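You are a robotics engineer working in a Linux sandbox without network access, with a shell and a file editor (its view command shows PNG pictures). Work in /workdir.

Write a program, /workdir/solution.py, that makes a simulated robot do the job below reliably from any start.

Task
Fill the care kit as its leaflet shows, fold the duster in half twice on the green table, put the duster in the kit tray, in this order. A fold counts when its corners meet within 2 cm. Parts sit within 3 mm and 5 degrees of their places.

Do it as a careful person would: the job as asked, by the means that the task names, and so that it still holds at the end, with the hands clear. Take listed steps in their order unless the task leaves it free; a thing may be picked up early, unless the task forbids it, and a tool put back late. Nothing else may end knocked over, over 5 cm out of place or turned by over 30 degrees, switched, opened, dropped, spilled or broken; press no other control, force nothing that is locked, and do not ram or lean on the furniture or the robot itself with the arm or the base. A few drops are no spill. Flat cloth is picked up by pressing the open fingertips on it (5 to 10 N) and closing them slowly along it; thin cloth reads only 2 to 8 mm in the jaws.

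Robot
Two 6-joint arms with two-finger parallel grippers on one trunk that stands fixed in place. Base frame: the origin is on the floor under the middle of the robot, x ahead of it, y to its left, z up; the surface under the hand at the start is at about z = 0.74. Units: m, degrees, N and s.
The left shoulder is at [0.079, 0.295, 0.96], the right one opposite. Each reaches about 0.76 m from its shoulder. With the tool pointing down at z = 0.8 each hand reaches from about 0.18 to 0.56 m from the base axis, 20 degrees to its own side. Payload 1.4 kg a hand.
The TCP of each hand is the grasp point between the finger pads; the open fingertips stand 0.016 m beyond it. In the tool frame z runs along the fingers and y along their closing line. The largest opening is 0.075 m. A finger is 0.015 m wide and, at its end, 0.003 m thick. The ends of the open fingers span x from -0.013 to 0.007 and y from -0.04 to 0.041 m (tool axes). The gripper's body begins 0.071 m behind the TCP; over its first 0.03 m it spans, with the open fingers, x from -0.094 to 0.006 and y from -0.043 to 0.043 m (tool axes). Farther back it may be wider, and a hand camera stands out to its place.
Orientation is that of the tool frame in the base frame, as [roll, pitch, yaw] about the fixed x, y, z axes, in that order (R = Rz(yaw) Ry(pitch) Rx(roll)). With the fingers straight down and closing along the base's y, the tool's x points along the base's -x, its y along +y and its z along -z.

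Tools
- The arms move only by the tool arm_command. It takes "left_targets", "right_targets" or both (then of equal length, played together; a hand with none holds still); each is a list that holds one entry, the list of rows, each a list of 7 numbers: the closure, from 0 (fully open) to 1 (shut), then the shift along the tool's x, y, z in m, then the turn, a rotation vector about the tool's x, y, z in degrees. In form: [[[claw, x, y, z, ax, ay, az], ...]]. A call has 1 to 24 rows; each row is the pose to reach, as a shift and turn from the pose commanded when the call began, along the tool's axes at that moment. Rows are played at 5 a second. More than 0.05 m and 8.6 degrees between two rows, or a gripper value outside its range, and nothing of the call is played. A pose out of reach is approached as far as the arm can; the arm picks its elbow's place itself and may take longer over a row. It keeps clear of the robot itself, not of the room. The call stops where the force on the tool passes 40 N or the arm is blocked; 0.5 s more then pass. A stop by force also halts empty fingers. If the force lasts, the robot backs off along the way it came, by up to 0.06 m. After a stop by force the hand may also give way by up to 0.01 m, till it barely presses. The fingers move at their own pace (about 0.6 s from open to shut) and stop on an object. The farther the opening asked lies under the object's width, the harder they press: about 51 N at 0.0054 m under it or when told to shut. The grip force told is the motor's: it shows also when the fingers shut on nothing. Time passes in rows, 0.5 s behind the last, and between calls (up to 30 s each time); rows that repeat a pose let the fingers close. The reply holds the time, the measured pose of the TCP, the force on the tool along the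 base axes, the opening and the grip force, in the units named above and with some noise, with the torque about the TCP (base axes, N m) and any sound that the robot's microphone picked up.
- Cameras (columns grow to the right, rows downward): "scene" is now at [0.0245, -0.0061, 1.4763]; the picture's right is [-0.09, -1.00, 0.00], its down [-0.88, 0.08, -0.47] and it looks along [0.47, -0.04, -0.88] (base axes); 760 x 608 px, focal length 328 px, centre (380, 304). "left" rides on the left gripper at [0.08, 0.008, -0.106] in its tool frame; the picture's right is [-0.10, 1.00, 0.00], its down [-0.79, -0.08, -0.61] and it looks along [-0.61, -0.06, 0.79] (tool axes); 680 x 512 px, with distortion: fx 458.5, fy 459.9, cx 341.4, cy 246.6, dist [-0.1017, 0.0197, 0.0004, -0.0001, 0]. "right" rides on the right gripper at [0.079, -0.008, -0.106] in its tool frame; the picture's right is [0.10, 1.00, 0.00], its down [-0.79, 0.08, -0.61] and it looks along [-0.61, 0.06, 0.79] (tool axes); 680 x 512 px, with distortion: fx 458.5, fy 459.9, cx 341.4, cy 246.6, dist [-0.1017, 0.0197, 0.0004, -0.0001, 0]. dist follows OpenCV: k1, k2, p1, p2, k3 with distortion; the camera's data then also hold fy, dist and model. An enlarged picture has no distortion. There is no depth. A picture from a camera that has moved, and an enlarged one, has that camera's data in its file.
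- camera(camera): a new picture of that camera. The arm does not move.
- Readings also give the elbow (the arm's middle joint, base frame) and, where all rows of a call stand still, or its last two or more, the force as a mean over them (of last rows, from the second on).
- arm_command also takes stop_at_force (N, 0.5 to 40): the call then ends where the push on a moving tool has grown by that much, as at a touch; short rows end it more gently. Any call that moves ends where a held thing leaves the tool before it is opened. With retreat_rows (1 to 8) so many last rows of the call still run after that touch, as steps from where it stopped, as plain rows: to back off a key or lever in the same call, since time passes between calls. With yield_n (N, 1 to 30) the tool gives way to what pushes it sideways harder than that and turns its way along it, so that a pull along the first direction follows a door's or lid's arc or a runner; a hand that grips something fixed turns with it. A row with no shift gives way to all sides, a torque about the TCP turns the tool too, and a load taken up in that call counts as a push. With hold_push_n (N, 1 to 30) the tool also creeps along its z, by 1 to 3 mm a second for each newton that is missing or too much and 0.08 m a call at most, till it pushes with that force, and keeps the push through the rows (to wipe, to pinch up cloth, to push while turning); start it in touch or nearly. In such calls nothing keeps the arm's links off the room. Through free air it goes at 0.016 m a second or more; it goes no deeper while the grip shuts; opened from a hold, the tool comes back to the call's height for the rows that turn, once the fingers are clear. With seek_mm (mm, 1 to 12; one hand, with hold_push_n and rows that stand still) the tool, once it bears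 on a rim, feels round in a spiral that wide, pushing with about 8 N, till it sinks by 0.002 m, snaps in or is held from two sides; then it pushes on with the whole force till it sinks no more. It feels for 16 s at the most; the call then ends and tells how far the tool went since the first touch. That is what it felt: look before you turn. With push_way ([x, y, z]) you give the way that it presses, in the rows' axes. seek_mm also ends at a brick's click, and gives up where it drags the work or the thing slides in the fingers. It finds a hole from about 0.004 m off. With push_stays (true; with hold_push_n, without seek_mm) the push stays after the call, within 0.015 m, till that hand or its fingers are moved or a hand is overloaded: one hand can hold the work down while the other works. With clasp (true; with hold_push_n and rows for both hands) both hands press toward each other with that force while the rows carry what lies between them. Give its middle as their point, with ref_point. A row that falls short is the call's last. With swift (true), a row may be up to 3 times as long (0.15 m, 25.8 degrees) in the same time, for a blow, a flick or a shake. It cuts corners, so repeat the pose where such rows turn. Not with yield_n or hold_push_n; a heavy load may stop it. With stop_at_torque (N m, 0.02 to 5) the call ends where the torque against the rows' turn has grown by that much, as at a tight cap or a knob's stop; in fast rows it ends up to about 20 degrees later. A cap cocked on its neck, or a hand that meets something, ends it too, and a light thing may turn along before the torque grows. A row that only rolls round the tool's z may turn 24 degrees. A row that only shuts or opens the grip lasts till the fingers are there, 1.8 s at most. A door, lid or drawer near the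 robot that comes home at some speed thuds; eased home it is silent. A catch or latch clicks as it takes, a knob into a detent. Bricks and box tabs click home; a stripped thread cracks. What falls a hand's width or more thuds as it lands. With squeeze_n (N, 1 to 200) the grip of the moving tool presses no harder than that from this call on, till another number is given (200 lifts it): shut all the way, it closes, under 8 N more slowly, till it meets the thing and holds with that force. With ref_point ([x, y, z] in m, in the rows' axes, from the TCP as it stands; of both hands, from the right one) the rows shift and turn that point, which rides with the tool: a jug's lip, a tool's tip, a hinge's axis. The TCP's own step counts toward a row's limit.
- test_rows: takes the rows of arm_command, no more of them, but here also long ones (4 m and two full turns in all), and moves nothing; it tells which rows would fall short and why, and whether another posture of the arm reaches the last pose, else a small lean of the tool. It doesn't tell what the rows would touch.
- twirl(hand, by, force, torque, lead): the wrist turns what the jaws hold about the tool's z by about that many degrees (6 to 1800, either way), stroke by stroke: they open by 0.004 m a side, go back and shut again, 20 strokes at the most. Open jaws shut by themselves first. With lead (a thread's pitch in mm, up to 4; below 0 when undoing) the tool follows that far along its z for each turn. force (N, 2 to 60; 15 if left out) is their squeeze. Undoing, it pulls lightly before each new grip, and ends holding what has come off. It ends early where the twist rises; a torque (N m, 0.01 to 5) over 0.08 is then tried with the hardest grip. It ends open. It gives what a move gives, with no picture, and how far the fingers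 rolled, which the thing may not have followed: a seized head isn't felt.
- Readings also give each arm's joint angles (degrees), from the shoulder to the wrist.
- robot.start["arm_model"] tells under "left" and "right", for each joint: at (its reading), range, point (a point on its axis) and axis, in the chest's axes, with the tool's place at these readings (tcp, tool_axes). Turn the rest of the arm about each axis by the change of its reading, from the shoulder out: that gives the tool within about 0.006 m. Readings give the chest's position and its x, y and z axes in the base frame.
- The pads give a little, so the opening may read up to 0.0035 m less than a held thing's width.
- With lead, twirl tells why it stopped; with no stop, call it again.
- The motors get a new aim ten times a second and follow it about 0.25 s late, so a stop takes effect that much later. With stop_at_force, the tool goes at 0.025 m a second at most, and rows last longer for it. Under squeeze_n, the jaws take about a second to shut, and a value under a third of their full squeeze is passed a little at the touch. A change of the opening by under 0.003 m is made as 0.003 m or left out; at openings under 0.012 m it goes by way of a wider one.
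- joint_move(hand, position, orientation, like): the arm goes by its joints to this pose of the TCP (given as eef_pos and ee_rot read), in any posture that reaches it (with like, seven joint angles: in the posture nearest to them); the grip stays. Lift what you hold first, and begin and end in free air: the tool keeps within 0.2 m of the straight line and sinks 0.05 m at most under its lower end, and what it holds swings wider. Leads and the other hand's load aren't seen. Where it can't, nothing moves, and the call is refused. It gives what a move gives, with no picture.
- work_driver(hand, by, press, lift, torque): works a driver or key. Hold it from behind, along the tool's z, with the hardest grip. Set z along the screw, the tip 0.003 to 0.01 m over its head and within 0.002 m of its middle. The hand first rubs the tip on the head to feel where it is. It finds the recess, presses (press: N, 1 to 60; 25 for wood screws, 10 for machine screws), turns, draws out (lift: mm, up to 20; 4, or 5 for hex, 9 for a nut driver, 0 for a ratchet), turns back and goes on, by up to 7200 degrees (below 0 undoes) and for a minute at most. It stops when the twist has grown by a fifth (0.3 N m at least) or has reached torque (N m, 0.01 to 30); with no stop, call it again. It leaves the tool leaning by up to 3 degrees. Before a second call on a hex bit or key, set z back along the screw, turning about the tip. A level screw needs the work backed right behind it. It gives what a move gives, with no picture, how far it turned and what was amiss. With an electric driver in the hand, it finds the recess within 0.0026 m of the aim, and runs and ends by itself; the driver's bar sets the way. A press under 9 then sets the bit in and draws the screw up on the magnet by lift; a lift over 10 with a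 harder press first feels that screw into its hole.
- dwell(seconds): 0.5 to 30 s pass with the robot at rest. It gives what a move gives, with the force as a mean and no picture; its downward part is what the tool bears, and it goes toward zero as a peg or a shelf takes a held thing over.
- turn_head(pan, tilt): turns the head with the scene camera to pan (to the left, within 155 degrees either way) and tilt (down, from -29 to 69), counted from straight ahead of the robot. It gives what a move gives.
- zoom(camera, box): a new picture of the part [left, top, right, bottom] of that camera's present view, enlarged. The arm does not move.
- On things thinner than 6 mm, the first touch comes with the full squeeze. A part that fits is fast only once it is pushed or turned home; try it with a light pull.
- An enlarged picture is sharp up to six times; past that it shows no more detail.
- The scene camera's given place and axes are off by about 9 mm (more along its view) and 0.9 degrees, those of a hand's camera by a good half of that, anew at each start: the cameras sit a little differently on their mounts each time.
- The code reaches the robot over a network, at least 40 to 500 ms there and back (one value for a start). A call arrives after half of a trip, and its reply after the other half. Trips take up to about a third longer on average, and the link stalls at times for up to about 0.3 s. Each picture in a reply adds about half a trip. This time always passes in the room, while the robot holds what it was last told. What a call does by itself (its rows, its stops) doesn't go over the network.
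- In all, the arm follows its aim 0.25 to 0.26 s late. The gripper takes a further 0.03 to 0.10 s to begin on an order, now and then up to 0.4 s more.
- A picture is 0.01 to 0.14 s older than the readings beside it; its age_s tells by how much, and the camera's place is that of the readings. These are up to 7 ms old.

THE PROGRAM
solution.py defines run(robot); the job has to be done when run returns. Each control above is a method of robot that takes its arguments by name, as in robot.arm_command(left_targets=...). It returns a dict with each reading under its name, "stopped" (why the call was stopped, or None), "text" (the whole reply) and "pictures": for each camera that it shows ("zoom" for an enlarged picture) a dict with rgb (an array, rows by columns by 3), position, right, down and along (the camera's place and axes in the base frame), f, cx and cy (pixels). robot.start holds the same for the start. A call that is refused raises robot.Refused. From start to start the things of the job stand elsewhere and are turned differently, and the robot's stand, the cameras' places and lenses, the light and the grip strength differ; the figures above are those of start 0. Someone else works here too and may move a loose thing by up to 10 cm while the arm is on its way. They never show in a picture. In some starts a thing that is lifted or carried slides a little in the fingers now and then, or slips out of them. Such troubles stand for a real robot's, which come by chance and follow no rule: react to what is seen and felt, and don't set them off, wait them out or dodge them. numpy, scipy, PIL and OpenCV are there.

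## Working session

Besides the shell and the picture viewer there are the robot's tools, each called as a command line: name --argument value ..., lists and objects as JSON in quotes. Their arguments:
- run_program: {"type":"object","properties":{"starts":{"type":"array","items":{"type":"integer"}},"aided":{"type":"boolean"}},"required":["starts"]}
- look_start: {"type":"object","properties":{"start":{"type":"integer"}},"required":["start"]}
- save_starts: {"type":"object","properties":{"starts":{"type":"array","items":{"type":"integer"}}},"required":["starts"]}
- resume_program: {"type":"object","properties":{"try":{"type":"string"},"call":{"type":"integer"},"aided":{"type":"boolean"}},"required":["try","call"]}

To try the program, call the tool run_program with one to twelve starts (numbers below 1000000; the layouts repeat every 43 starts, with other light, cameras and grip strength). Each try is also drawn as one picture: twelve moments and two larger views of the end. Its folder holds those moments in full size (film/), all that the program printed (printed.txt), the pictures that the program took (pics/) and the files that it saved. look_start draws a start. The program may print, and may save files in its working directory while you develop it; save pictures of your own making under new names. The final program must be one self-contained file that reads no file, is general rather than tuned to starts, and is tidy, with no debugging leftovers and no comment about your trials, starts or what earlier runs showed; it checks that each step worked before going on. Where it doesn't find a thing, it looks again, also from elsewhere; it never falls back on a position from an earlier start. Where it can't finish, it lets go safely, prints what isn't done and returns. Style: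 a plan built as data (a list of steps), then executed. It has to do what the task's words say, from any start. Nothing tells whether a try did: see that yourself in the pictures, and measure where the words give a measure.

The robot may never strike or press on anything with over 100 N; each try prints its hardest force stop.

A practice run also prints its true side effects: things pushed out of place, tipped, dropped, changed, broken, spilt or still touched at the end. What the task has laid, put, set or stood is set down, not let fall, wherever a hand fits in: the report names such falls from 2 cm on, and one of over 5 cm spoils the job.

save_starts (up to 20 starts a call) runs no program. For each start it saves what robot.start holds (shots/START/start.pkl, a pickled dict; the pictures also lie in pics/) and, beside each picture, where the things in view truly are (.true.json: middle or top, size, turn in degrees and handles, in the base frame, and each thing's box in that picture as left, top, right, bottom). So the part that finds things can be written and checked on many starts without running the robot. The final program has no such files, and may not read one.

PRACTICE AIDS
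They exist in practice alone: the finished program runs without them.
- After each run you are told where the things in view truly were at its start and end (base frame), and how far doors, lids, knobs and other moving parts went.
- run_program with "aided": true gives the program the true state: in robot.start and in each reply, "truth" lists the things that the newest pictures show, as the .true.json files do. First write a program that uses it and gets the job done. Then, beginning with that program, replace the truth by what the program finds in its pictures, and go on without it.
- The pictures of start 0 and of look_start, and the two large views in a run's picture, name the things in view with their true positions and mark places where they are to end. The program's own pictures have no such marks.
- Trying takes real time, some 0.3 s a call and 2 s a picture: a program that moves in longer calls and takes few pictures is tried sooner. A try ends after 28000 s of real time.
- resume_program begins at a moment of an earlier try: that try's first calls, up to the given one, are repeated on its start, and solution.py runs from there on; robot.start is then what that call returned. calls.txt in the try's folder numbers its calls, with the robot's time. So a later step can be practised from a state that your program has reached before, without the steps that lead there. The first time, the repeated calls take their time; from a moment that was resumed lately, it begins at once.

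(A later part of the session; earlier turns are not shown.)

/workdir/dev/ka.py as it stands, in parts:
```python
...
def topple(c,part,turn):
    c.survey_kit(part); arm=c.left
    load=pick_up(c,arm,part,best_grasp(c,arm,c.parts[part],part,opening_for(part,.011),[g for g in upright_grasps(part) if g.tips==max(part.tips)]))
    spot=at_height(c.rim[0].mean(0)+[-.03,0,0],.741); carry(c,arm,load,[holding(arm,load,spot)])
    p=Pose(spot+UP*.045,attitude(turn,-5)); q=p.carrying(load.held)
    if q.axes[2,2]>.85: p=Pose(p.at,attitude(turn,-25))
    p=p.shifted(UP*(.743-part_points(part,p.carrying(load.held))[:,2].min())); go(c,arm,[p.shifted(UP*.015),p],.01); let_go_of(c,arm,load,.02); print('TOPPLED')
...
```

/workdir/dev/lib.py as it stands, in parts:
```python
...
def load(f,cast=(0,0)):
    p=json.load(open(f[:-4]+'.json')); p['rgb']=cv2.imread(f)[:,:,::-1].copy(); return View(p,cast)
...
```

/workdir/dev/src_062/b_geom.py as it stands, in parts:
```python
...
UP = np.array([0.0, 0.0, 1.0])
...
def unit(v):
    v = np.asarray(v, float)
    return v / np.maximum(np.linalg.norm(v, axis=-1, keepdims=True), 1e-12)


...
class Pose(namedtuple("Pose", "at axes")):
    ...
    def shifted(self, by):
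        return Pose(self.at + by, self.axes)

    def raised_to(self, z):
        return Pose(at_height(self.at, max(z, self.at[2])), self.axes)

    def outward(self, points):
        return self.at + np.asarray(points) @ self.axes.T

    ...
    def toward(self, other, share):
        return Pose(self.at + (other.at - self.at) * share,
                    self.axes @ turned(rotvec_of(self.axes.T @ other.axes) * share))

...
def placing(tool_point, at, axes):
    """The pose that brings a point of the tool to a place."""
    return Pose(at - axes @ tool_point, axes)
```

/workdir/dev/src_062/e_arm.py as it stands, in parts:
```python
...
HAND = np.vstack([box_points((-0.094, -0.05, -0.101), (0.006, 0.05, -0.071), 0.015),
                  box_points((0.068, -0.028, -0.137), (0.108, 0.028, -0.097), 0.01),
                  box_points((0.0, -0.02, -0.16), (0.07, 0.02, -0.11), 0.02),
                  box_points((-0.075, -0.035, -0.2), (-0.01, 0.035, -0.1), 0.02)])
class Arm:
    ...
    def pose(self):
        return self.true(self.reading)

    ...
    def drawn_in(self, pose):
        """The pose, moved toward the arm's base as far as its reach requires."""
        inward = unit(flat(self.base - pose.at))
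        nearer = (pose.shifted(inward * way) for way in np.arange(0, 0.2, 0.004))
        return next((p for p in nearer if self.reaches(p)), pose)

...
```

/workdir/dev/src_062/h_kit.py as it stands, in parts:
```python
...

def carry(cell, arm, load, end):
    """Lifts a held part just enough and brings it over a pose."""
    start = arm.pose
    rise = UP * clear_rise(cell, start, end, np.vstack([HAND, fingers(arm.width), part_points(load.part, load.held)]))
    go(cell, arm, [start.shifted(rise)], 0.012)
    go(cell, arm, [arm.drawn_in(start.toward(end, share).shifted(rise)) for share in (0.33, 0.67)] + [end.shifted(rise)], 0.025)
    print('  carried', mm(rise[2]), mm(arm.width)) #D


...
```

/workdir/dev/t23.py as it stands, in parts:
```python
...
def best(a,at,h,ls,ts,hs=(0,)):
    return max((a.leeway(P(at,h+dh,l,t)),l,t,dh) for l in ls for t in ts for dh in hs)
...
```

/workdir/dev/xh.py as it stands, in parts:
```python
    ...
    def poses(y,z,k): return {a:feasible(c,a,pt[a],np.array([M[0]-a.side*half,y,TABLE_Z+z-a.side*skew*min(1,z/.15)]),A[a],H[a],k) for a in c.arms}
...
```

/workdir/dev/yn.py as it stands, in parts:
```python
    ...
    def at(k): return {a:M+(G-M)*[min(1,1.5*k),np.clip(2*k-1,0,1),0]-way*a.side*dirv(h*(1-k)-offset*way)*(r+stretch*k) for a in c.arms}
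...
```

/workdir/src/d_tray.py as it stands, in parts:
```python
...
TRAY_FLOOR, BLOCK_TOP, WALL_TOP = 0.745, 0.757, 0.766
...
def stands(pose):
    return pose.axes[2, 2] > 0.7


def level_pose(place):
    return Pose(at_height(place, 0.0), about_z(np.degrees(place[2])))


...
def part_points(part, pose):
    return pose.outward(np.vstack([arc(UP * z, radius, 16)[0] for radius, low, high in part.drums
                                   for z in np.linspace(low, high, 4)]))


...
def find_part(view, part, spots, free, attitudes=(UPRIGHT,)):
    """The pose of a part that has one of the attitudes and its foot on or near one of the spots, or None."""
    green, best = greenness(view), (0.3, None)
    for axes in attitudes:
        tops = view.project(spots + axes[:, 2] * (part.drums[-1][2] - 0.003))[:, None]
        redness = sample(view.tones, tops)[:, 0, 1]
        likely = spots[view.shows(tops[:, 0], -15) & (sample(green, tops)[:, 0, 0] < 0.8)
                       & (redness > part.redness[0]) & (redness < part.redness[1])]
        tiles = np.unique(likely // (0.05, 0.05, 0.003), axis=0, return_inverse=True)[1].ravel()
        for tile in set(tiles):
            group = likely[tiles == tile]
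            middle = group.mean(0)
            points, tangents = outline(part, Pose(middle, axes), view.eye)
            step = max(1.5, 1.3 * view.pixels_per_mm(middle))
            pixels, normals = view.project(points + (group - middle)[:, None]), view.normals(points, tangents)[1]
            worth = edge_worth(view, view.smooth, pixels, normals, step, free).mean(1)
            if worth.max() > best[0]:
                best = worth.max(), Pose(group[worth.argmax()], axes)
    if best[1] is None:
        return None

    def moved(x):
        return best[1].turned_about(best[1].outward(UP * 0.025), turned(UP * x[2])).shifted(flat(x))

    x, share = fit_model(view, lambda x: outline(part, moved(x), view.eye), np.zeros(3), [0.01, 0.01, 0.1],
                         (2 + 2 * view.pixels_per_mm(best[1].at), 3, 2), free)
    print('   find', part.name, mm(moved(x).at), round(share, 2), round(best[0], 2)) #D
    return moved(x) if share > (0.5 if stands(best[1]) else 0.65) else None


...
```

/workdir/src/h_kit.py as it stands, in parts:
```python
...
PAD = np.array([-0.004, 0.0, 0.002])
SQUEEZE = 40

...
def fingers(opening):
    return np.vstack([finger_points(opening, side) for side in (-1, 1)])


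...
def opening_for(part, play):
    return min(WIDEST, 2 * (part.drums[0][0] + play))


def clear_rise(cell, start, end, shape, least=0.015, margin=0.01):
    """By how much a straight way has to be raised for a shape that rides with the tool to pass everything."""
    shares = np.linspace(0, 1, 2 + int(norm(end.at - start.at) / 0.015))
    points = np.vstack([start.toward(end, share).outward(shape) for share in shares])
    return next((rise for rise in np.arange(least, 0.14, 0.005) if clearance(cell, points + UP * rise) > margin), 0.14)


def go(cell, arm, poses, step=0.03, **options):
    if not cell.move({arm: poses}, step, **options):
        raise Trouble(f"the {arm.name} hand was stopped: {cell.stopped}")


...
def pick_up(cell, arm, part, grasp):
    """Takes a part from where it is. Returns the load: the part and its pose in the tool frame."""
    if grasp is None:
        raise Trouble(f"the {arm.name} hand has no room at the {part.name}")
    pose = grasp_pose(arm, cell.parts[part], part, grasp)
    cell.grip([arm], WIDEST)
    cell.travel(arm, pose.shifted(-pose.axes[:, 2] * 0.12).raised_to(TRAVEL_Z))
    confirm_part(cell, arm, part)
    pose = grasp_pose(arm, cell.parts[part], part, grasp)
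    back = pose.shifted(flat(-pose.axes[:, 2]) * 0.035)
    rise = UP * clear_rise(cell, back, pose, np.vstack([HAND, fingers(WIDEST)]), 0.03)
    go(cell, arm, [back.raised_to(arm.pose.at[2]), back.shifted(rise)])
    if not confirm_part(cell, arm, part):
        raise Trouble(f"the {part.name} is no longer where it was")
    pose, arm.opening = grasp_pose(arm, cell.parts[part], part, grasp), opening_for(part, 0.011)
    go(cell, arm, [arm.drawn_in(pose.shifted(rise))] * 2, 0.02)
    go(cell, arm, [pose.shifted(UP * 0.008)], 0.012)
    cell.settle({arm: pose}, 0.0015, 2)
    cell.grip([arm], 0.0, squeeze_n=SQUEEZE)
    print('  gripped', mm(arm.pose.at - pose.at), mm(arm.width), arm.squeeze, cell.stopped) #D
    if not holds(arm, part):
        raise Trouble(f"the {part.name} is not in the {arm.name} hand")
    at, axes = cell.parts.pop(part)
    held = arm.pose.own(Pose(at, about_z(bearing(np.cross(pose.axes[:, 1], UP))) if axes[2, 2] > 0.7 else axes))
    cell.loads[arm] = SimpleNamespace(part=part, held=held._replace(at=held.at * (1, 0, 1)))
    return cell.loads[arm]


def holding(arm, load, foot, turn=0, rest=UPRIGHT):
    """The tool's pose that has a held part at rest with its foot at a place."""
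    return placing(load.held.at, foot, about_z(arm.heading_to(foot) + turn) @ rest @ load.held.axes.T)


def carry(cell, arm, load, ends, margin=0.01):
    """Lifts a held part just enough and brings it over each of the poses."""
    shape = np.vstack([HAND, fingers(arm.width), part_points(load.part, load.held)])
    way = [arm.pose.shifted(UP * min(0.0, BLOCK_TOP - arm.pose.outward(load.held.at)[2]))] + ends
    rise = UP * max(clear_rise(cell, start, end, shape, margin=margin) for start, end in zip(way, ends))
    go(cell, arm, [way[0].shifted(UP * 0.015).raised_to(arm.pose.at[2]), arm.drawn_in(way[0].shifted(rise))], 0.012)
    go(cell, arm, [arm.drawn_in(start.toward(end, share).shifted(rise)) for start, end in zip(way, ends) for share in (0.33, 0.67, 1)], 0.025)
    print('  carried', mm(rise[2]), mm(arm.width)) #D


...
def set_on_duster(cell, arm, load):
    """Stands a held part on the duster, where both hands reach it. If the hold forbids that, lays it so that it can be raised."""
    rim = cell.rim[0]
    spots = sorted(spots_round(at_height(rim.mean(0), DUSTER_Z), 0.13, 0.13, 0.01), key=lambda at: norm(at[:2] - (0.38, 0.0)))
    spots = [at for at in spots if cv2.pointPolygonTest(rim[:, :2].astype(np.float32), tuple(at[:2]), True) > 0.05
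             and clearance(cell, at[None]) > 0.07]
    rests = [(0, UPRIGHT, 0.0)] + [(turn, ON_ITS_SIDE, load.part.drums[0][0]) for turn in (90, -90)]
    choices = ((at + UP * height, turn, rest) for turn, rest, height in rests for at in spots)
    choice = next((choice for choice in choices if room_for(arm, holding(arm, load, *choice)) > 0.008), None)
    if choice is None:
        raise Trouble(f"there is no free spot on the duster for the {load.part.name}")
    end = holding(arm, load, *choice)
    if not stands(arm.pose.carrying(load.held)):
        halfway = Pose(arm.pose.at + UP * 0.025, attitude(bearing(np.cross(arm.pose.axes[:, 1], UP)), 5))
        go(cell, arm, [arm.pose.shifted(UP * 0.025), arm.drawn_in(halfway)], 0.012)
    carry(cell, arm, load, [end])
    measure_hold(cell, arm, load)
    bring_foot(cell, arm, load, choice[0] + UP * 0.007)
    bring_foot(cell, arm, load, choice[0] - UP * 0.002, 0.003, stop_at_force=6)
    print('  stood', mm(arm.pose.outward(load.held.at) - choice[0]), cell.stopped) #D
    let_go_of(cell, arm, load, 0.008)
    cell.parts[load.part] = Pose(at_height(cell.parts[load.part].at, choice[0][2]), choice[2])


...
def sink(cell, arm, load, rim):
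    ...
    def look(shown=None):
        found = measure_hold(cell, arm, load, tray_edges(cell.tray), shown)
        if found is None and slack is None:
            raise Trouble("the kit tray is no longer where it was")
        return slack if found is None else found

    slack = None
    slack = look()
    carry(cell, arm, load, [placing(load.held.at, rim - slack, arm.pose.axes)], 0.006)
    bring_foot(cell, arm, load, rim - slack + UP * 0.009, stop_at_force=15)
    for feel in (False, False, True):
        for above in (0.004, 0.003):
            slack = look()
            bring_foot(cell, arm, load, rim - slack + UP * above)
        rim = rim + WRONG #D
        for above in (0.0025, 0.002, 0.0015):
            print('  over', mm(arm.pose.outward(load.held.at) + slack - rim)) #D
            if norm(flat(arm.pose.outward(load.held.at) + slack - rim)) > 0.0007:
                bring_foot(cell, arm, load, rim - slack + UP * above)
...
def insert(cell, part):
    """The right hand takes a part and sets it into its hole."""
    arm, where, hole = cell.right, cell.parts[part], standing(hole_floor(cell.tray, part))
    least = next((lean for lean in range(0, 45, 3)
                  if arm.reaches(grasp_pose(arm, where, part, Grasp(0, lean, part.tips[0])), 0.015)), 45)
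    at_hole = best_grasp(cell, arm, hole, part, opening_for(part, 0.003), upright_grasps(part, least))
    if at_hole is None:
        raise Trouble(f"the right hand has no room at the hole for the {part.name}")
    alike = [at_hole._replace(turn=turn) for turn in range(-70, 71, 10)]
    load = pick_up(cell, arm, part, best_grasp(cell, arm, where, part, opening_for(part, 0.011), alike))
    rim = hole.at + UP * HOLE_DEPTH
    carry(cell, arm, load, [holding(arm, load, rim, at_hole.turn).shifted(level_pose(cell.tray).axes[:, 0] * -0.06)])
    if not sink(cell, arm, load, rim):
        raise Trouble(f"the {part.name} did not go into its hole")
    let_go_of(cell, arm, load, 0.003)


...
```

run_program --starts '[0,8,30,11,14,33]' --aided true

```text
start 0: the program ran to its end; ended at 253 s after 210 calls; force stops 0; side effects: none; picture: runs/063_start0/film.png
truly, at the start (base frame, m): polish tin middle [0.356, 0.335, 0.755], turned 120.0 degrees; oil bottle middle [0.445, 0.283, 0.779], turned 68.0 degrees; buffing brush middle [0.637, 0.288, 0.759], turned 42.0 degrees; filler stick middle [0.701, 0.227, 0.765], turned -64.0 degrees; filler stick middle [0.264, 0.264, 0.765], turned -78.0 degrees; duster middle [0.423, 0.032, 0.74], its own corners [[0.253, 0.196, 0.741], [0.262, -0.128, 0.741], [0.585, -0.125, 0.741], [0.576, 0.198, 0.741]], 100% lying open; green table top [0.535, -0.02, 0.74], turned -90.0 degrees; kit tray top [0.389, -0.286, 0.745], turned -90.0 degrees; kit tray middle [0.43, -0.286, 0.753], turned -90.0 degrees
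truly, at the end (base frame, m): polish tin middle [0.543, -0.205, 0.76], turned 39.0 degrees; oil bottle middle [0.543, -0.266, 0.784], turned 18.0 degrees; buffing brush middle [0.544, -0.314, 0.764], turned -119.0 degrees; filler stick middle [0.693, 0.226, 0.749], turned -30.0 degrees; filler stick middle [0.264, 0.264, 0.765], turned -78.0 degrees; duster middle [0.423, 0.032, 0.74], its own corners [[0.253, 0.196, 0.741], [0.262, -0.128, 0.741], [0.585, -0.125, 0.741], [0.576, 0.198, 0.741]], 100% lying open; green table top [0.535, -0.02, 0.74], turned -90.0 degrees; kit tray top [0.389, -0.286, 0.745], turned -90.0 degrees; care kit leaflet middle [0.737, -0.172, 0.873], turned -89.0 degrees

start 8: the program ran to its end; ended at 748 s after 478 calls; force stops 0; side effects: none; picture: runs/063_start8/film.png
truly, at the start (base frame, m): polish tin middle [0.301, 0.248, 0.755], turned 179.0 degrees; oil bottle middle [0.621, 0.328, 0.779], turned 78.0 degrees; buffing brush middle [0.386, 0.275, 0.759], turned 40.0 degrees; filler stick middle [0.478, 0.333, 0.765], turned -32.0 degrees; filler stick middle [0.456, 0.285, 0.765], turned -167.0 degrees; duster middle [0.434, 0.024, 0.74], its own corners [[0.269, 0.193, 0.741], [0.268, -0.131, 0.741], [0.591, -0.137, 0.741], [0.592, 0.186, 0.741]], 100% lying open; green table top [0.535, -0.02, 0.74], turned -90.0 degrees; kit tray top [0.389, -0.286, 0.745], turned -90.0 degrees; kit tray middle [0.43, -0.286, 0.753], turned -90.0 degrees
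truly, at the end (base frame, m): polish tin middle [0.543, -0.206, 0.76], turned 113.0 degrees; oil bottle middle [0.542, -0.265, 0.784], turned 55.0 degrees; buffing brush middle [0.544, -0.315, 0.764], turned -87.0 degrees; filler stick middle [0.543, -0.354, 0.77], turned 171.0 degrees; filler stick middle [0.545, -0.385, 0.77], turned 58.0 degrees; duster middle [0.437, 0.028, 0.741], its own corners [[0.28, 0.195, 0.741], [0.274, -0.129, 0.741], [0.597, -0.127, 0.741], [0.58, 0.193, 0.741]], 100% lying open; green table top [0.535, -0.02, 0.74], turned -90.0 degrees; kit tray top [0.389, -0.286, 0.745], turned -90.0 degrees

start 30: the program ran to its end; ended at 582 s after 396 calls; force stops 0; side effects: none; picture: runs/063_start30/film.png
truly, at the start (base frame, m): polish tin middle [0.379, 0.441, 0.755], turned -51.0 degrees; oil bottle middle [0.397, 0.304, 0.779], turned 178.0 degrees; buffing brush middle [0.605, 0.307, 0.759], turned 144.0 degrees; filler stick middle [0.347, 0.27, 0.765], turned -53.0 degrees; filler stick middle [0.492, 0.451, 0.765], turned -105.0 degrees; duster middle [0.452, 0.068, 0.74], its own corners [[0.27, 0.22, 0.741], [0.301, -0.102, 0.741], [0.623, -0.078, 0.741], [0.592, 0.244, 0.741]], 100% lying open; green table top [0.535, 0.03, 0.74], turned -90.0 degrees; kit tray top [0.389, -0.236, 0.745], turned -90.0 degrees; kit tray middle [0.43, -0.236, 0.753], turned -90.0 degrees
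truly, at the end (base frame, m): polish tin middle [0.546, -0.154, 0.76], turned -144.0 degrees; oil bottle middle [0.544, -0.215, 0.784], turned 122.0 degrees; buffing brush middle [0.545, -0.267, 0.764], turned 2.0 degrees; filler stick middle [0.545, -0.304, 0.77], turned -12.0 degrees; filler stick middle [0.545, -0.334, 0.77], turned -12.0 degrees; duster middle [0.451, 0.068, 0.74], its own corners [[0.271, 0.22, 0.741], [0.301, -0.102, 0.741], [0.623, -0.078, 0.741], [0.592, 0.244, 0.741]], 100% lying open; green table top [0.535, 0.03, 0.74], turned -90.0 degrees; kit tray top [0.389, -0.236, 0.745], turned -90.0 degrees

start 11: the program ran to its end; ended at 431 s after 306 calls; force stops 0; side effects: none; picture: runs/063_start11/film.png
truly, at the start (base frame, m): polish tin middle [0.354, 0.162, 0.755], turned -110.0 degrees; oil bottle middle [0.483, 0.226, 0.779], turned -18.0 degrees; buffing brush middle [0.65, 0.237, 0.759], turned -38.0 degrees; filler stick middle [0.592, 0.128, 0.765], turned 153.0 degrees; filler stick middle [0.503, 0.136, 0.765], turned -172.0 degrees; duster middle [0.488, -0.079, 0.74], its own corners [[0.325, 0.092, 0.741], [0.32, -0.232, 0.741], [0.643, -0.243, 0.741], [0.648, 0.08, 0.741]], 100% lying open; green table top [0.585, -0.12, 0.74], turned -90.0 degrees; kit tray top [0.439, -0.386, 0.745], turned -90.0 degrees; kit tray middle [0.48, -0.386, 0.753], turned -90.0 degrees
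truly, at the end (base frame, m): polish tin middle [0.595, -0.304, 0.76], turned -168.0 degrees; oil bottle middle [0.594, -0.362, 0.784], turned -129.0 degrees; buffing brush middle [0.592, -0.415, 0.764], turned -59.0 degrees; filler stick middle [0.593, -0.456, 0.77], turned 23.0 degrees; filler stick middle [0.592, -0.485, 0.77], turned 44.0 degrees; duster middle [0.488, -0.079, 0.74], its own corners [[0.325, 0.092, 0.741], [0.32, -0.232, 0.741], [0.643, -0.243, 0.741], [0.648, 0.08, 0.741]], 100% lying open; green table top [0.585, -0.12, 0.74], turned -90.0 degrees; kit tray top [0.439, -0.386, 0.745], turned -90.0 degrees

start 14: the program ran to its end; ended at 396 s after 314 calls; force stops 0; side effects: none; picture: runs/063_start14/film.png
truly, at the start (base frame, m): polish tin middle [0.423, 0.418, 0.755], turned 28.0 degrees; oil bottle middle [0.679, 0.383, 0.779], turned -144.0 degrees; buffing brush middle [0.544, 0.39, 0.759], turned 39.0 degrees; filler stick middle [0.738, 0.304, 0.765], turned 170.0 degrees; filler stick middle [0.523, 0.318, 0.765], turned 159.0 degrees; duster middle [0.537, 0.109, 0.74], its own corners [[0.358, 0.264, 0.741], [0.383, -0.058, 0.741], [0.705, -0.04, 0.741], [0.68, 0.282, 0.741]], 100% lying open; green table top [0.635, 0.03, 0.74], turned -90.0 degrees; kit tray top [0.489, -0.236, 0.745], turned -90.0 degrees; kit tray middle [0.53, -0.236, 0.753], turned -90.0 degrees
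truly, at the end (base frame, m): polish tin middle [0.645, -0.156, 0.76], turned -56.0 degrees; oil bottle middle [0.643, -0.216, 0.784], turned 166.0 degrees; buffing brush middle [0.645, -0.267, 0.764], turned 2.0 degrees; filler stick middle [0.643, -0.305, 0.77], turned 29.0 degrees; filler stick middle [0.642, -0.335, 0.77], turned 13.0 degrees; duster middle [0.536, 0.109, 0.74], its own corners [[0.358, 0.264, 0.741], [0.383, -0.058, 0.741], [0.705, -0.04, 0.741], [0.68, 0.282, 0.741]], 100% lying open; green table top [0.635, 0.03, 0.74], turned -90.0 degrees; kit tray top [0.489, -0.236, 0.745], turned -90.0 degrees

start 33: the program ran to its end; ended at 423 s after 342 calls; force stops 0; side effects: none; picture: runs/063_start33/film.png
truly, at the start (base frame, m): polish tin middle [0.403, 0.275, 0.755], turned 30.0 degrees; oil bottle middle [0.552, 0.317, 0.779], turned -18.0 degrees; buffing brush middle [0.486, 0.205, 0.759], turned 69.0 degrees; filler stick middle [0.555, 0.236, 0.765], turned 59.0 degrees; filler stick middle [0.639, 0.307, 0.765], turned 59.0 degrees; duster middle [0.536, -0.031, 0.74], its own corners [[0.356, 0.124, 0.741], [0.383, -0.199, 0.741], [0.705, -0.179, 0.741], [0.679, 0.143, 0.741]], 100% lying open; green table top [0.635, -0.07, 0.74], turned -90.0 degrees; kit tray top [0.489, -0.336, 0.745], turned -90.0 degrees
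truly, at the end (base frame, m): polish tin middle [0.645, -0.254, 0.76], turned -39.0 degrees; oil bottle middle [0.643, -0.314, 0.784], turned -130.0 degrees; buffing brush middle [0.642, -0.367, 0.764], turned 47.0 degrees; filler stick middle [0.643, -0.405, 0.77], turned -73.0 degrees; filler stick middle [0.643, -0.435, 0.77], turned -89.0 degrees; duster middle [0.536, -0.031, 0.74], its own corners [[0.356, 0.124, 0.741], [0.383, -0.199, 0.741], [0.705, -0.179, 0.741], [0.679, 0.143, 0.741]], 100% lying open; green table top [0.635, -0.07, 0.74], turned -90.0 degrees; kit tray top [0.489, -0.336, 0.745], turned -90.0 degrees
```

```bash
cd /workdir && cat > k.sh <<'E'
#!/bin/sh
for d in /workdir/runs/$1_start*; do echo "== ${d##*start}"; grep  'PART\|^  down\|^  seek\|Trying\|TOPP\|Error\|Trouble\|^real\|FAILED\|carried' $d/log.txt | cut -c1-130 | awk '/^PART/{printf "\n%s:", $2; next} {sub(/stopped in.*force on the tool changed.*/,"STOP"); sub(/\] \[.*\]/,"]"); sub(/carried /,"^"); printf " |%s", $0}' | sed 's/  */ /g' | cut -c1-${2:-420}; echo; done; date
E
chmod +x k.sh; ./k.sh 063
```

```text
== 0

polish: | ^15.0 54.8 | ^25.0 54.5 | ^20.0 54.5 | down [-0.6, 0.3, -10.4] None
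oil: | ^15.0 32.8 | ^30.0 32.8 | ^20.0 32.8 | down [0.6, -0.2, -10.0] None
buffing: |Trying again: the buffing brush is no longer where it was. | ^60.0 36.7 | ^30.0 37.5 | ^20.0 37.5 | down [0.4, -0.7, -11.8] None
dark: | raise Trouble(f"the {part.name} is not in the {arm.name} hand") |<run_path>.Trouble: the dark filler stick is not in the left hand |real 255

== 11

polish: | ^25.0 55.0 | ^20.0 55.0 | down [0.4, 0.9, -7.3] STOP
oil: | ^15.0 32.8 | ^25.0 32.8 | ^20.0 32.8 | down [0.8, -0.5, -10.8] None
buffing: | ^60.0 37.6 | ^30.0 37.4 | ^20.0 37.4 | down [-1.8, 0.8, -0.6] STOP | down [-0.4, 1.2, -2.7] STOP | down [0.3, -0.8, -0.6] STOP | seek [-0.2, 6.7, -11.9] stopped in row 3 (right hand): it sank and bears again, or is held from two sides; the 
dark: | ^15.0 18.0 | ^30.0 17.6 | ^20.0 17.6 | down [-0.6, -0.0, -8.6] None
light: | ^15.0 17.8 | ^30.0 17.6 | ^20.0 17.6 | down [0.0, 0.5, -9.8] STOP |real 425

== 14

polish: | ^15.0 54.8 | ^30.0 54.9 | ^20.0 54.9 | down [-0.5, 0.3, -7.3] STOP
oil: | ^15.0 32.5 | ^30.0 32.7 | ^20.0 32.7 | down [0.1, 0.0, -12.0] None
buffing: |Trying again: the buffing brush is no longer where it was. | ^15.0 37.5 | ^30.0 37.6 | ^20.0 37.6 | down [1.5, 0.9, -9.9] None
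dark: | ^20.0 17.8 | ^30.0 17.5 | ^20.0 17.5 | down [-0.2, -0.8, -7.1] STOP
light: | ^15.0 18.0 | ^30.0 17.8 | ^20.0 17.7 | down [-1.7, 0.1, -11.4] STOP |real 396

== 30

polish: | ^90.0 55.1 | ^30.0 55.1 | ^20.0 55.1 | down [-1.3, 0.4, -9.1] None
oil: | ^15.0 32.8 | ^30.0 32.8 | ^20.0 32.8 | down [-1.3, 0.5, -10.7] None
buffing: | ^15.0 37.7 | ^30.0 37.9 | ^20.0 37.9 | down [-0.4, -1.3, -10.3] None
dark: | ^15.0 17.9 |Trying again: the right hand was stopped: stopped in row 14 (right hand): the held thing left the tool; the commanded pose is now | ^35.0 17.9 | ^20.0 17.9 | down [-0.2, 0.4, 1.3] STOP | down [-0.5, 0.1, 1.8] STOP | down [0.2, -0.3, 1.1] STOP | seek [-4.2, 3.9, -10.3] stopped in row 3 (right hand): it sank and bears again, or is held from two sides; the 
light: | ^15.0 17.9 | ^30.0 17.9 |Trying again: the right hand was stopped: stopped in row 3 (right hand): the held thing left the tool; the commanded pose is now t | ^20.0 17.9 | ^20.0 17.9 | down [-0.5, -0.4, 1.3] STOP | down [-0.5, 0.4, 1.7] STOP | down [-0.4, 0.9, 0.4] STOP | seek [-3.4, 4.0, -11.6] stopped in row 3 (right hand): it sank and bears again, or is held from two sides; the com |real 602

== 33

polish: | ^15.0 55.1 | ^25.0 54.7 | ^20.0 54.7 | down [-0.4, -0.3, -0.8] STOP | down [-0.0, -0.2, -9.7] STOP
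oil: | ^60.0 32.6 | ^25.0 32.6 | ^20.0 32.6 | down [-0.4, 0.1, -1.1] STOP | down [-0.6, 0.4, -8.4] None
buffing: | ^15.0 37.7 | ^30.0 37.4 | ^20.0 37.4 | down [0.1, -0.1, -10.3] None
dark: | ^15.0 18.0 | ^30.0 17.7 | ^20.0 17.7 | down [-0.9, -0.0, -4.9] STOP | down [-0.9, -0.2, 0.2] STOP | down [-0.6, -0.8, -9.5] None
light: | ^15.0 17.7 | ^30.0 17.7 | ^20.0 17.7 | down [0.1, 0.1, -10.9] None |real 427

== 8

polish: |Trying again: the left hand was stopped: stopped in row 4 (left hand): the held thing left the tool; the commanded pose is now the | ^15.0 54.6 | ^25.0 54.9 | ^20.0 54.9 | down [-1.3, -0.3, -8.9] STOP
oil: | learn left FAILED False | ^15.0 32.7 |TOPPLED | ^15.0 32.7 | learn left FAILED False | ^15.0 33.0 | ^30.0 32.7 | ^20.0 32.7 | down [-0.2, 0.0, -12.1] None
buffing: | ^15.0 37.5 | ^30.0 37.8 | ^20.0 37.8 | down [-1.2, -0.6, -8.2] None
dark: | ^60.0 18.0 | ^30.0 17.7 | ^20.0 17.7 | down [0.0, -0.1, -12.7] None
light: | ^15.0 18.0 |TOPPLED | ^15.0 18.0 | learn left FAILED False |Trying again: the light filler stick is no longer where it was. | learn left FAILED False |Trying again: the light filler stick is no longer where it was. | learn left FAILED False | ^15.0 18.0 | ^30.0 18.0 | ^20.0 18.0 | down [0.8, -1.0, -11.5] None |real 818

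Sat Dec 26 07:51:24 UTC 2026
```

```bash
cd /workdir && sed -n '/PART buffing/,$p' runs/063_start0/log.txt | cut -c1-150 | grep -v 'match\|learn' | sed -n '1,22p;40,70p'; echo ======; sed -n '/PART buffing/,/PART dark/p' runs/063_start14/log.txt | cut -c1-150 | grep -v 'match\|learn' | head -16; echo =====;  sed -n '/PART light/,$p' runs/063_start8/log.txt | cut -c1-150 | grep -v 'match\|learn\|rough\|hold' | head -50
```

```text
PART buffing brush 118 30
   sits buffing brush False
   find buffing brush [630.0, 299.2, 740.0] 0.87 0.54
   find dark filler stick [694.1, 238.8, 740.0] 0.92 0.62
   find light filler stick [258.2, 268.1, 740.0] 0.9 0.51
  grasp left buffing brush Grasp(turn=0, lean=27, tips=0.012) 11.7
   find buffing brush [630.3, 299.4, 740.0] 0.77 0.55
  confirm ([0.3, 0.2, 0.0], ('err', [0.3, 0.2, 0.0], 0))
  confirm None
Trying again: the buffing brush is no longer where it was.
   sits buffing brush False
   find buffing brush [709.3, 280.9, 740.0] 0.9 0.53
   find dark filler stick [694.2, 238.9, 740.0] 0.91 0.57
   find light filler stick [258.2, 268.1, 740.0] 0.88 0.51
  grasp left buffing brush Grasp(turn=10, lean=42, tips=0.012) -1.1
   find buffing brush [709.2, 281.0, 740.0] 0.75 0.44
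  confirm ([-0.1, 0.2, 0.0], ('err', [-1.1, 0.5, 0.0], 0))
   find buffing brush [710.3, 281.4, 740.0] 0.69 0.52
  confirm ([1.0, 0.3, 0.0], ('err', [-0.0, 0.8, 0.0], 0))
  gripped [-1.6, 2.1, -1.8] 36.7 38.7 None
  carried 60.0 36.7
  rough [0.0, -1.0, -7.0] 0.0 0.36
  foot ('err', [1.4, 0.4, -0.8], 0)
  rough [0.0, 0.0, -1.0] 0.0 0.21
  hold [-0.1, -0.2, -0.1] [ 0.  -0.1] 0.86
  foot ('err', [1.2, -0.0, -0.6], 1)
  over [-0.1, -0.1, 3.1]
  over [-0.1, -0.1, 3.1]
  over [-0.1, -0.1, 3.1]
  down [0.4, -0.7, -11.8] [0.1 0.3 1.3] None
   find buffing brush [548.6, -303.0, 745.0] 0.8 0.47
   sits buffing brush [1.2, 1.8, 0.0]
PART dark filler stick 191 52
   sits dark filler stick False
   find light filler stick [258.2, 268.1, 740.0] 0.88 0.52
   find dark filler stick [673.4, 216.3, 749.5] 0.88 0.49
  grasp left dark filler stick Grasp(turn=0, lean=42, tips=0.037) 11.1
   find dark filler stick [672.5, 216.5, 749.5] 0.82 0.46
  confirm ([-1.0, 0.1, 0.0], ('err', [-14.5, -21.7, 12.5], 90))
   find dark filler stick [672.1, 215.0, 749.5] 0.8 0.52
  confirm ([-0.3, -1.4, 0.0], ('err', [-14.9, -23.1, 12.5], 90))
  gripped [2.7, -0.0, 0.9] 0.0 39.3 None
n.py", line 1365, in run
    try: experiment(Proxy(robot))
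         ~~~~~~~~~~^^^^^^^^^^^^^^
  File "solution.py", line 1410, in experiment
    if turn is not None: topple(c,part,turn)
                         ~~~~~~^^^^^^^^^^^^^
  File "solution.py", line 1399, in topple
    load=pick_up(c,arm,part,best_grasp(c,arm,c.parts[part],part,opening_for(part,.011),[g for g in upright_grasps(part) if g.tips==max(part.tips)]))
  File "solution.py", line 1133, in pick_up
    raise Trouble(f"the {part.name} is not in the {arm.name} hand")
<run_path>.Trouble: the dark filler stick is not in the left hand
======
PART buffing brush 121 30
   sits buffing brush False
   find buffing brush [523.9, 381.1, 740.0] 0.81 0.57
   find dark filler stick [716.6, 294.6, 740.0] 0.9 0.61
   find light filler stick [502.5, 308.5, 740.0] 0.92 0.59
  grasp left buffing brush Grasp(turn=0, lean=9, tips=0.012) 12.0
   find buffing brush [523.3, 380.6, 740.0] 0.66 0.54
  confirm ([-0.6, -0.5, 0.0], ('err', [-0.0, -1.0, 0.0], 0))
  confirm None
Trying again: the buffing brush is no longer where it was.
   sits buffing brush False
   find buffing brush [459.3, 364.5, 740.0] 0.84 0.55
   find dark filler stick [716.6, 294.6, 740.0] 0.91 0.61
   find light filler stick [502.6, 308.5, 740.0] 0.93 0.59
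  grasp left buffing brush Grasp(turn=0, lean=15, tips=0.012) 11.9
   find buffing brush [458.4, 363.9, 740.0] 0.72 0.56
=====
PART light filler stick 325 92
   sits light filler stick False
   find light filler stick [454.5, 275.6, 740.0] 0.85 0.52
  grasp left light filler stick Grasp(turn=0, lean=9, tips=0.037) 11.7
   find light filler stick [454.4, 275.5, 740.0] 0.86 0.59
  confirm ([-0.1, -0.1, 0.0], ('err', [0.0, -0.3, 0.0], 0))
   find light filler stick [453.8, 275.6, 740.0] 0.83 0.6
  confirm ([-0.6, 0.2, 0.0], ('err', [-0.6, -0.2, 0.0], 0))
  gripped [0.8, -0.1, 0.3] 18.0 34.5 None
  carried 15.0 18.0
TOPPLED
   sits light filler stick False
   find light filler stick [379.8, 11.9, 749.5] 0.69 0.4
  grasp left light filler stick Grasp(turn=np.float64(61.08386850600317), lean=-40, tips=0.002) -35.5
  grasp right light filler stick Grasp(turn=np.float64(-25.217517482098344), lean=-40, tips=0.002) -145.5
  grasp left light filler stick Grasp(turn=np.float64(61.08386850600317), lean=10, tips=0.002) 10.5
   find light filler stick [380.0, 11.4, 749.5] 0.65 0.5
  confirm ([0.2, -0.5, 0.0], ('err', [-23.0, -7.7, 11.5], 90))
   find light filler stick [380.5, 12.0, 749.5] 0.81 0.44
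  confirm ([0.5, 0.7, 0.0], ('err', [-22.5, -7.0, 11.5], 90))
  gripped [0.8, 0.0, -0.4] 18.0 34.5 None
  carried 15.0 18.0
  foot ('err', [-16.5, -20.7, 14.3], 90)
  stood [1.0, -0.7, -0.7] None
   sits light filler stick False
   find light filler stick [385.8, -4.3, 749.5] 0.7 0.41
  grasp left light filler stick Grasp(turn=np.float64(92.66946779192762), lean=-40, tips=0.002) 8.2
   find light filler stick [386.4, -4.8, 749.5] 0.53 0.5
  confirm None
   find light filler stick [385.2, -5.1, 749.5] 0.62 0.46
  confirm None
Trying again: the light filler stick is no longer where it was.
   sits light filler stick False
   find light filler stick [385.8, -4.2, 749.5] 0.62 0.41
   find light filler stick [385.3, -3.8, 749.5] 0.65 0.41
  grasp left light filler stick Grasp(turn=np.float64(88.43653519768401), lean=-40, tips=0.002) 8.3
   find light filler stick [385.0, -3.4, 749.5] 0.6 0.46
  confirm None
   find light filler stick [386.3, -3.2, 749.5] 0.53 0.42
  confirm None
Trying again: the light filler stick is no longer where it was.
   sits light filler stick False
   find light filler stick [385.8, -4.2, 749.5] 0.7 0.41
  grasp left light filler stick Grasp(turn=np.float64(92.59818003936698), lean=-40, tips=0.002) 8.2
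   find light filler stick [384.8, -3.3, 749.5] 0.56 0.47
  confirm None
   find light filler stick [385.5, -3.7, 749.5] 0.69 0.46
  confirm ([-0.3, 0.5, 0.0], ('err', [-16.5, -17.8, 12.5], 90))
  gripped [-0.1, -1.6, 5.1] 18.0 34.6 None
  carried 15.0 18.0
```

```bash
cd /workdir && python3 - <<'E'
def sub(f,a,b,n=1):
    s=open(f).read(); assert s.count(a)>=1,(f,a); open(f,'w').write(s.replace(a,b) if n==0 else s.replace(a,b,n))
f='src/h_kit.py'
sub(f,'opening_for(part, 0.011)','opening_for(part, PLAY_AT_PART)',0)
sub(f,'SQUEEZE = 40','SQUEEZE, PLAY_AT_PART = 40, 0.007')
sub(f,'(False, False, True)','(False, False, True, True)')
sub(f,'''    """Lifts a held part just enough and brings it over each of the poses."""
    shape = np.vstack([HAND, fingers(arm.width), part_points(load.part, load.held)])
    way = [arm.pose.shifted(UP * min(0.0, BLOCK_TOP - arm.pose.outward(load.held.at)[2]))] + ends
    rise = UP * max(clear_rise(cell, start, end, shape, margin=margin) for start, end in zip(way, ends))
    go(cell, arm, [way[0].shifted(UP * 0.015).raised_to(arm.pose.at[2]), arm.drawn_in(way[0].shifted(rise))], 0.012)
    go(cell, arm, [arm.drawn_in(start.toward(end, share).shifted(rise)) for start, end in zip(way, ends) for share in (0.33, 0.67, 1)], 0.025)
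''','''    """Brings a held part over a pose, low, and round other things rather than over them."""
    def rise_by(via):
        return max(clear_rise(cell, a, b, shape, margin=margin) for a, b in ((start, via), (via, end)))

    shape = np.vstack([HAND, fingers(arm.width), part_points(load.part, load.held)])
    start = arm.pose.shifted(UP * min(0.0, BLOCK_TOP - arm.pose.outward(load.held.at)[2]))
    via, across = start.toward(end, 0.5), unit(np.cross(UP, end.at - start.at))
    if rise_by(via) > 0.032:
        via = min((arm.drawn_in(start.toward(end, share).shifted(across * aside))
                   for aside in (0.0, 0.05, -0.05, 0.1, -0.1) for share in (0.5, 0.2, 0.0)), key=rise_by)
    rise = UP * rise_by(via)
    go(cell, arm, [start.shifted(UP * 0.015).raised_to(arm.pose.at[2]), arm.drawn_in(start.shifted(rise))], 0.012)
    go(cell, arm, [arm.drawn_in(pose.shifted(rise)) for pose in (start.toward(via, 0.5), via, via.toward(end, 0.5), end)], 0.025)
''')
sub(f,'def carry(cell, arm, load, ends, margin=0.01):','def carry(cell, arm, load, end, margin=0.01):')
sub(f,'carry(cell, arm, load, [end])','carry(cell, arm, load, end)')
sub(f,'[placing(load.held.at, rim - slack, arm.pose.axes)], 0.006)','placing(load.held.at, rim - slack, arm.pose.axes), 0.006)')
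sub(f,'[holding(arm, load, rim, at_hole.turn).shifted(level_pose(cell.tray).axes[:, 0] * -0.06)])','holding(arm, load, rim, at_hole.turn).shifted(level_pose(cell.tray).axes[:, 0] * -0.06))')
sub('src/d_tray.py','share > (0.5 if stands(best[1]) else 0.65)','share > (0.5 if len(attitudes) == 1 else 0.57)')
sub('dev/ka.py','[holding(arm,load,spot)]','holding(arm,load,spot)')
E
cat dev/yl.py | head -32; echo; cat dev/yr.py; sed -n '/^def spin/,/^def arch/p' dev/yn.py; sed -n '/^def twist/,/^def near_edge/p' dev/yg.py
```

```text
def both(c,m,u,half,leans,tilt,spare=.012):
    best=None
    for t in sorted(np.arange(-45,46,3.),key=lambda t:abs(t-tilt)):
        P={a:hand(a,m+u*half*a.side,u,l,t) for a,l in zip(c.arms,leans)}; r=min(room(a,p) for a,p in P.items())
        if best is None or r>best[0]: best=r,t,P
        if r>spare: break
    c.info.append((round(best[1]),round(best[0]*1e3))); return best[2]
def lean_of(p): return np.degrees(np.arccos(-p.axes[2,2]))
def upright(c,a,at,u,lean):
    opts=[placing(TIP,at,attitude(bearing(-u*a.side)+t*a.side,l)) for _,l,t in sorted((l-lean+1.3*abs(t),l,t) for l in range(lean,36,3) for t in range(-20,36,5))]
    return next((p for p in opts if room(a,p)>.012),None) or max(opts,key=lambda p:room(a,p))
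def nip(c,poses,w,force,hover=.004):
    arms=list(poses); c.grip(arms,w,limp=True)
    for a,p in poses.items():
        if norm(a.pose.at-p.at)>.08: c.travel(a,p.shifted(-p.axes[:,2]*.04),height=.84)
    low={a:p.shifted(UP*hover) for a,p in poses.items()}
    c.move({a:[p.shifted(UP*.012),p] for a,p in low.items()},step=.01,limp=True); c.settle(low,.0007)
    off=lambda:[ints(a.pose.outward(TIP)-p.outward(TIP)) for a,p in poses.items()]; o0=off()
    c.grip(arms,w,7,hold_push_n=force,push_way=down(c,arms),limp=True); o1=off()
    if c.left in arms: peek(c,c.left,'on')
    ws=[w]*2+list(np.linspace(w,0,int(w/.0032)+1)[1:])+[0]*2
    c.play({a:[(a.reading,x) for x in ws] for a in arms},limp=True,hold_push_n=force,push_way=down(c,arms))
    print(' nip',o0,o1,off(),[(mm(a.width),round(a.squeeze)) for a in arms],c.stopped and c.stopped[:40]); return {a:a.pose.outward(TIP) for a in arms}
def pfold(c,C,who='L',delta=.008,s=.004,leans=(22,26),force=6,w=.037,ic=.022,back=0.,drag=.04,tilt=30,z=.008,pull=.001):
    R,Lf=c.right,c.left; c.info=[]; c.survey_duster()
    n=unit(flat(C[1]+C[2]-C[0]-C[3])); u=np.cross(UP,n); M=at_height((C[0]+C[1])/2-u*.08,TABLE_Z); t0,t1=ends(c.rim,M,u,.02)
    MT=M+n*((C[2]+C[3]-C[0]-C[1])@n/2); rel=lambda D:ints(np.c_[(D-C)@n,(D-C)@u]); print(' edge seen-true',mm(t1-.08))
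    if who=='L' and delta:
        nip(c,{Lf:upright(c,Lf,MT+u*(t1-.024),u,16)},.037,6); P=Lf.pose
        c.move({Lf:[P.shifted(UP*.005),P.shifted(UP*.005-u*delta),P.shifted(UP*.003-u*delta)]},step=.004,limp=True)
        c.grip([Lf],.04,6,limp=True); lift(c,Lf,UP*.04); c.park(Lf); D=cloth(c,'_shifted',M,.2); print('  shifted',rel(D)); c.survey_duster(); t0,t1=ends(c.rim,M,u,.02)
    PR=upright(c,R,MT+u*(t0+ic),u,leans[1]); PL=upright(c,Lf,M+u*(t1-s),u,leans[0]); leans=lean_of(PL),lean_of(PR)

def soft(c,a,p,w,force,shut,step=0.,n=XX):
    c.grip([a],w); p=p.turned_about(p.outward(TIP),turned(np.cross(n,UP)*step/w)).shifted(UP*step/2)
    if norm(a.pose.at-p.at)>.08: c.travel(a,p.shifted(-p.axes[:,2]*.04),height=.84)
    low={a:p.shifted(UP*.005)}; c.move({a:[p.shifted(UP*.02),low[a]]},step=.012); c.settle(low)
    ws=[w]*7+list(np.linspace(w,shut,int((w-shut)/.0036)+1)[1:])+[shut]*3
    c.play({a:[(a.reading,x) for x in ws]},limp=True,hold_push_n=force,push_way=down(c,[a])); return p
def probe(c,a,p,w,force,shut,tag,step=0.,n=XX,idx=[0,3],up=.06):
    M=p.outward(TIP); C=cloth(c,'_b'+tag,M,.2); soft(c,a,p,w,force,shut,step,n); P=a.pose; got=(mm(a.width),round(a.squeeze)); peek(c,a,'j'+tag)
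    c.move({a:[P.shifted(UP*.02),P.shifted(UP*up+n*.02)]},step=.015,limp=True); D=cloth(c,'_u'+tag,M,.2); got2=(mm(a.width),round(a.squeeze))
    c.move({a:[P.shifted(UP*.02),P.shifted(UP*.005)]},step=.012,limp=True); c.grip([a],.045,6,limp=True); lift(c,a,UP*.03); peek(c,a,'o'+tag,BOX); lift(c,a,UP*.04+Y*.09*a.side)
    E=cloth(c,'_e'+tag,M,.12); print(' ',tag,'shut',mm(shut),got,got2,'lifted z',ints(D[idx,2]-.74),'after',ints((E-C)[idx]),'top',c.top); return E
def experiment(robot):
    c,s=ready(robot); Lf=c.left
    if s in(0,8):
        c.survey_duster(); K=duster_corners(c.rim); n=unit(flat(K[3]-K[0])); u=np.cross(UP,n); O=at_height(K[0],TABLE_Z); shut=0 if s==0 else .002
        probe(c,Lf,upright(c,Lf,at_height(K.mean(0),TABLE_Z)+u*.13,u,16),.037,6,shut,'mid',n=n,idx=[0])
        c.park(Lf); c.survey_duster(); K=duster_corners(c.rim); O=at_height(K[0],TABLE_Z)
        probe(c,Lf,upright(c,Lf,O+n*.022-u*.015,u,16),.037,6,shut,'cor',n=n,idx=[0])
        c.park(Lf); c.survey_duster(); K=duster_corners(c.rim); O=at_height(K[1],TABLE_Z)
        probe(c,c.right,upright(c,c.right,O+n*.033+u*.015,u,16),.037,6,shut,'cor2',n=n,idx=[1]); return
    fold1(c); C=spin(c,1)
    for k,shut in enumerate({10:(.009,.006,.004,0),14:(.007,.005,.003,0),28:(.005,.004,0),29:(.004,.005,0)}[s]):
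        c.park(Lf); Cl,O,n,u=near_end(c); probe(c,Lf,upright(c,Lf,O+n*(.0135)-u*.016,u,16),.041,8,shut,str(k),.0005,n)
def spin(c,way=1,offset=15,r=.10,force=3,stretch=.002,rows=22,gy=.015):
    M,u,K=rect(c); u=u*np.sign(-u[1]*way); h=bearing(u); G=np.array([np.clip(.47,c.x0+.2,c.x0+.232),max(0.,c.table[1]+gy),TABLE_Z])
    def at(k): return {a:M+(G-M)*[min(1,1.5*k),np.clip(2*k-1,0,1),0]-way*a.side*dirv(h*(1-k)-offset*way)*(r+stretch*k) for a in c.arms}
    def path(k):
        P={}
        for a,p in at(k).items():
            head=.45*a.heading_to(p)-.55*90*a.side
            P[a]=next((q for q in (placing(TIP,p,attitude(head-(head-a.heading_to(p))*max(0,l-34)/14,l)) for l in range(22,45)) if a.reaches(q,.015)),placing(TIP,p,attitude(a.heading_to(p),44)))
        return P
    P=path(0); c.grip(c.arms,0)
    for a,p in P.items(): c.travel(a,p.shifted(UP*.03),height=.84)
    c.move({a:[p.shifted(UP*.006)] for a,p in P.items()},step=.01); pw=down(c,c.arms)
    c.grip(list(P),0,7,hold_push_n=force,push_way=pw); dz={a:(a.pose.outward(TIP)-P[a].outward(TIP))[2] for a in P}
    W=[path(k) for k in np.linspace(0,1,rows+1)[1:]]; W+=W[-1:]*2
    c.play({a:[(a.aim(w[a].shifted(UP*dz[a])),0) for w in W] for a in P},limp=True,hold_push_n=force,push_way=pw)
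    c.move({a:[a.pose.shifted(UP*.04)] for a in P},step=.01); clear(c,list(P))
    C=cloth(c,'_turned',G); print('spun',c.stopped,'GAPS',ints((C[3]-C[0])[:2]),ints((C[2]-C[1])[:2]),'angle',round(bearing(way*(C[1]+C[2]-C[0]-C[3])))); return C
def arch(c,P,w0,w1,force):
def twist(c,a,M,G,by,force=3):
    c.grip([a],WIDEST); n=int(max(abs(by)/5,norm(G-M)/.006,4))
    W=[leaning(a,TIP,M+(G-M)*k,by*(k-.5),most=44) for k in np.linspace(0,1,n+1)]
    W=[leaning(a,TIP,M+(G-M)*k,by*(k-.5)+a.heading_to(M)-a.heading_to(M+(G-M)*k),most=44) for k in np.linspace(0,1,n+1)]
    c.travel(a,W[0].shifted(UP*.04),height=.84); c.move({a:[W[0].shifted(UP*.009)]},step=.008); pw=down(c,[a])
    c.grip([a],WIDEST,7,hold_push_n=force,push_way=pw); dz=(a.pose.outward(TIP)-M)[2]
    c.play({a:[(a.aim(w.shifted(UP*dz)),WIDEST) for w in W[1:]+W[-1:]*2]},limp=True,hold_push_n=force,push_way=pw)
    c.move({a:[a.pose.shifted(UP*.045)]},step=.01); c.park(a)
def near_edge(c):
```

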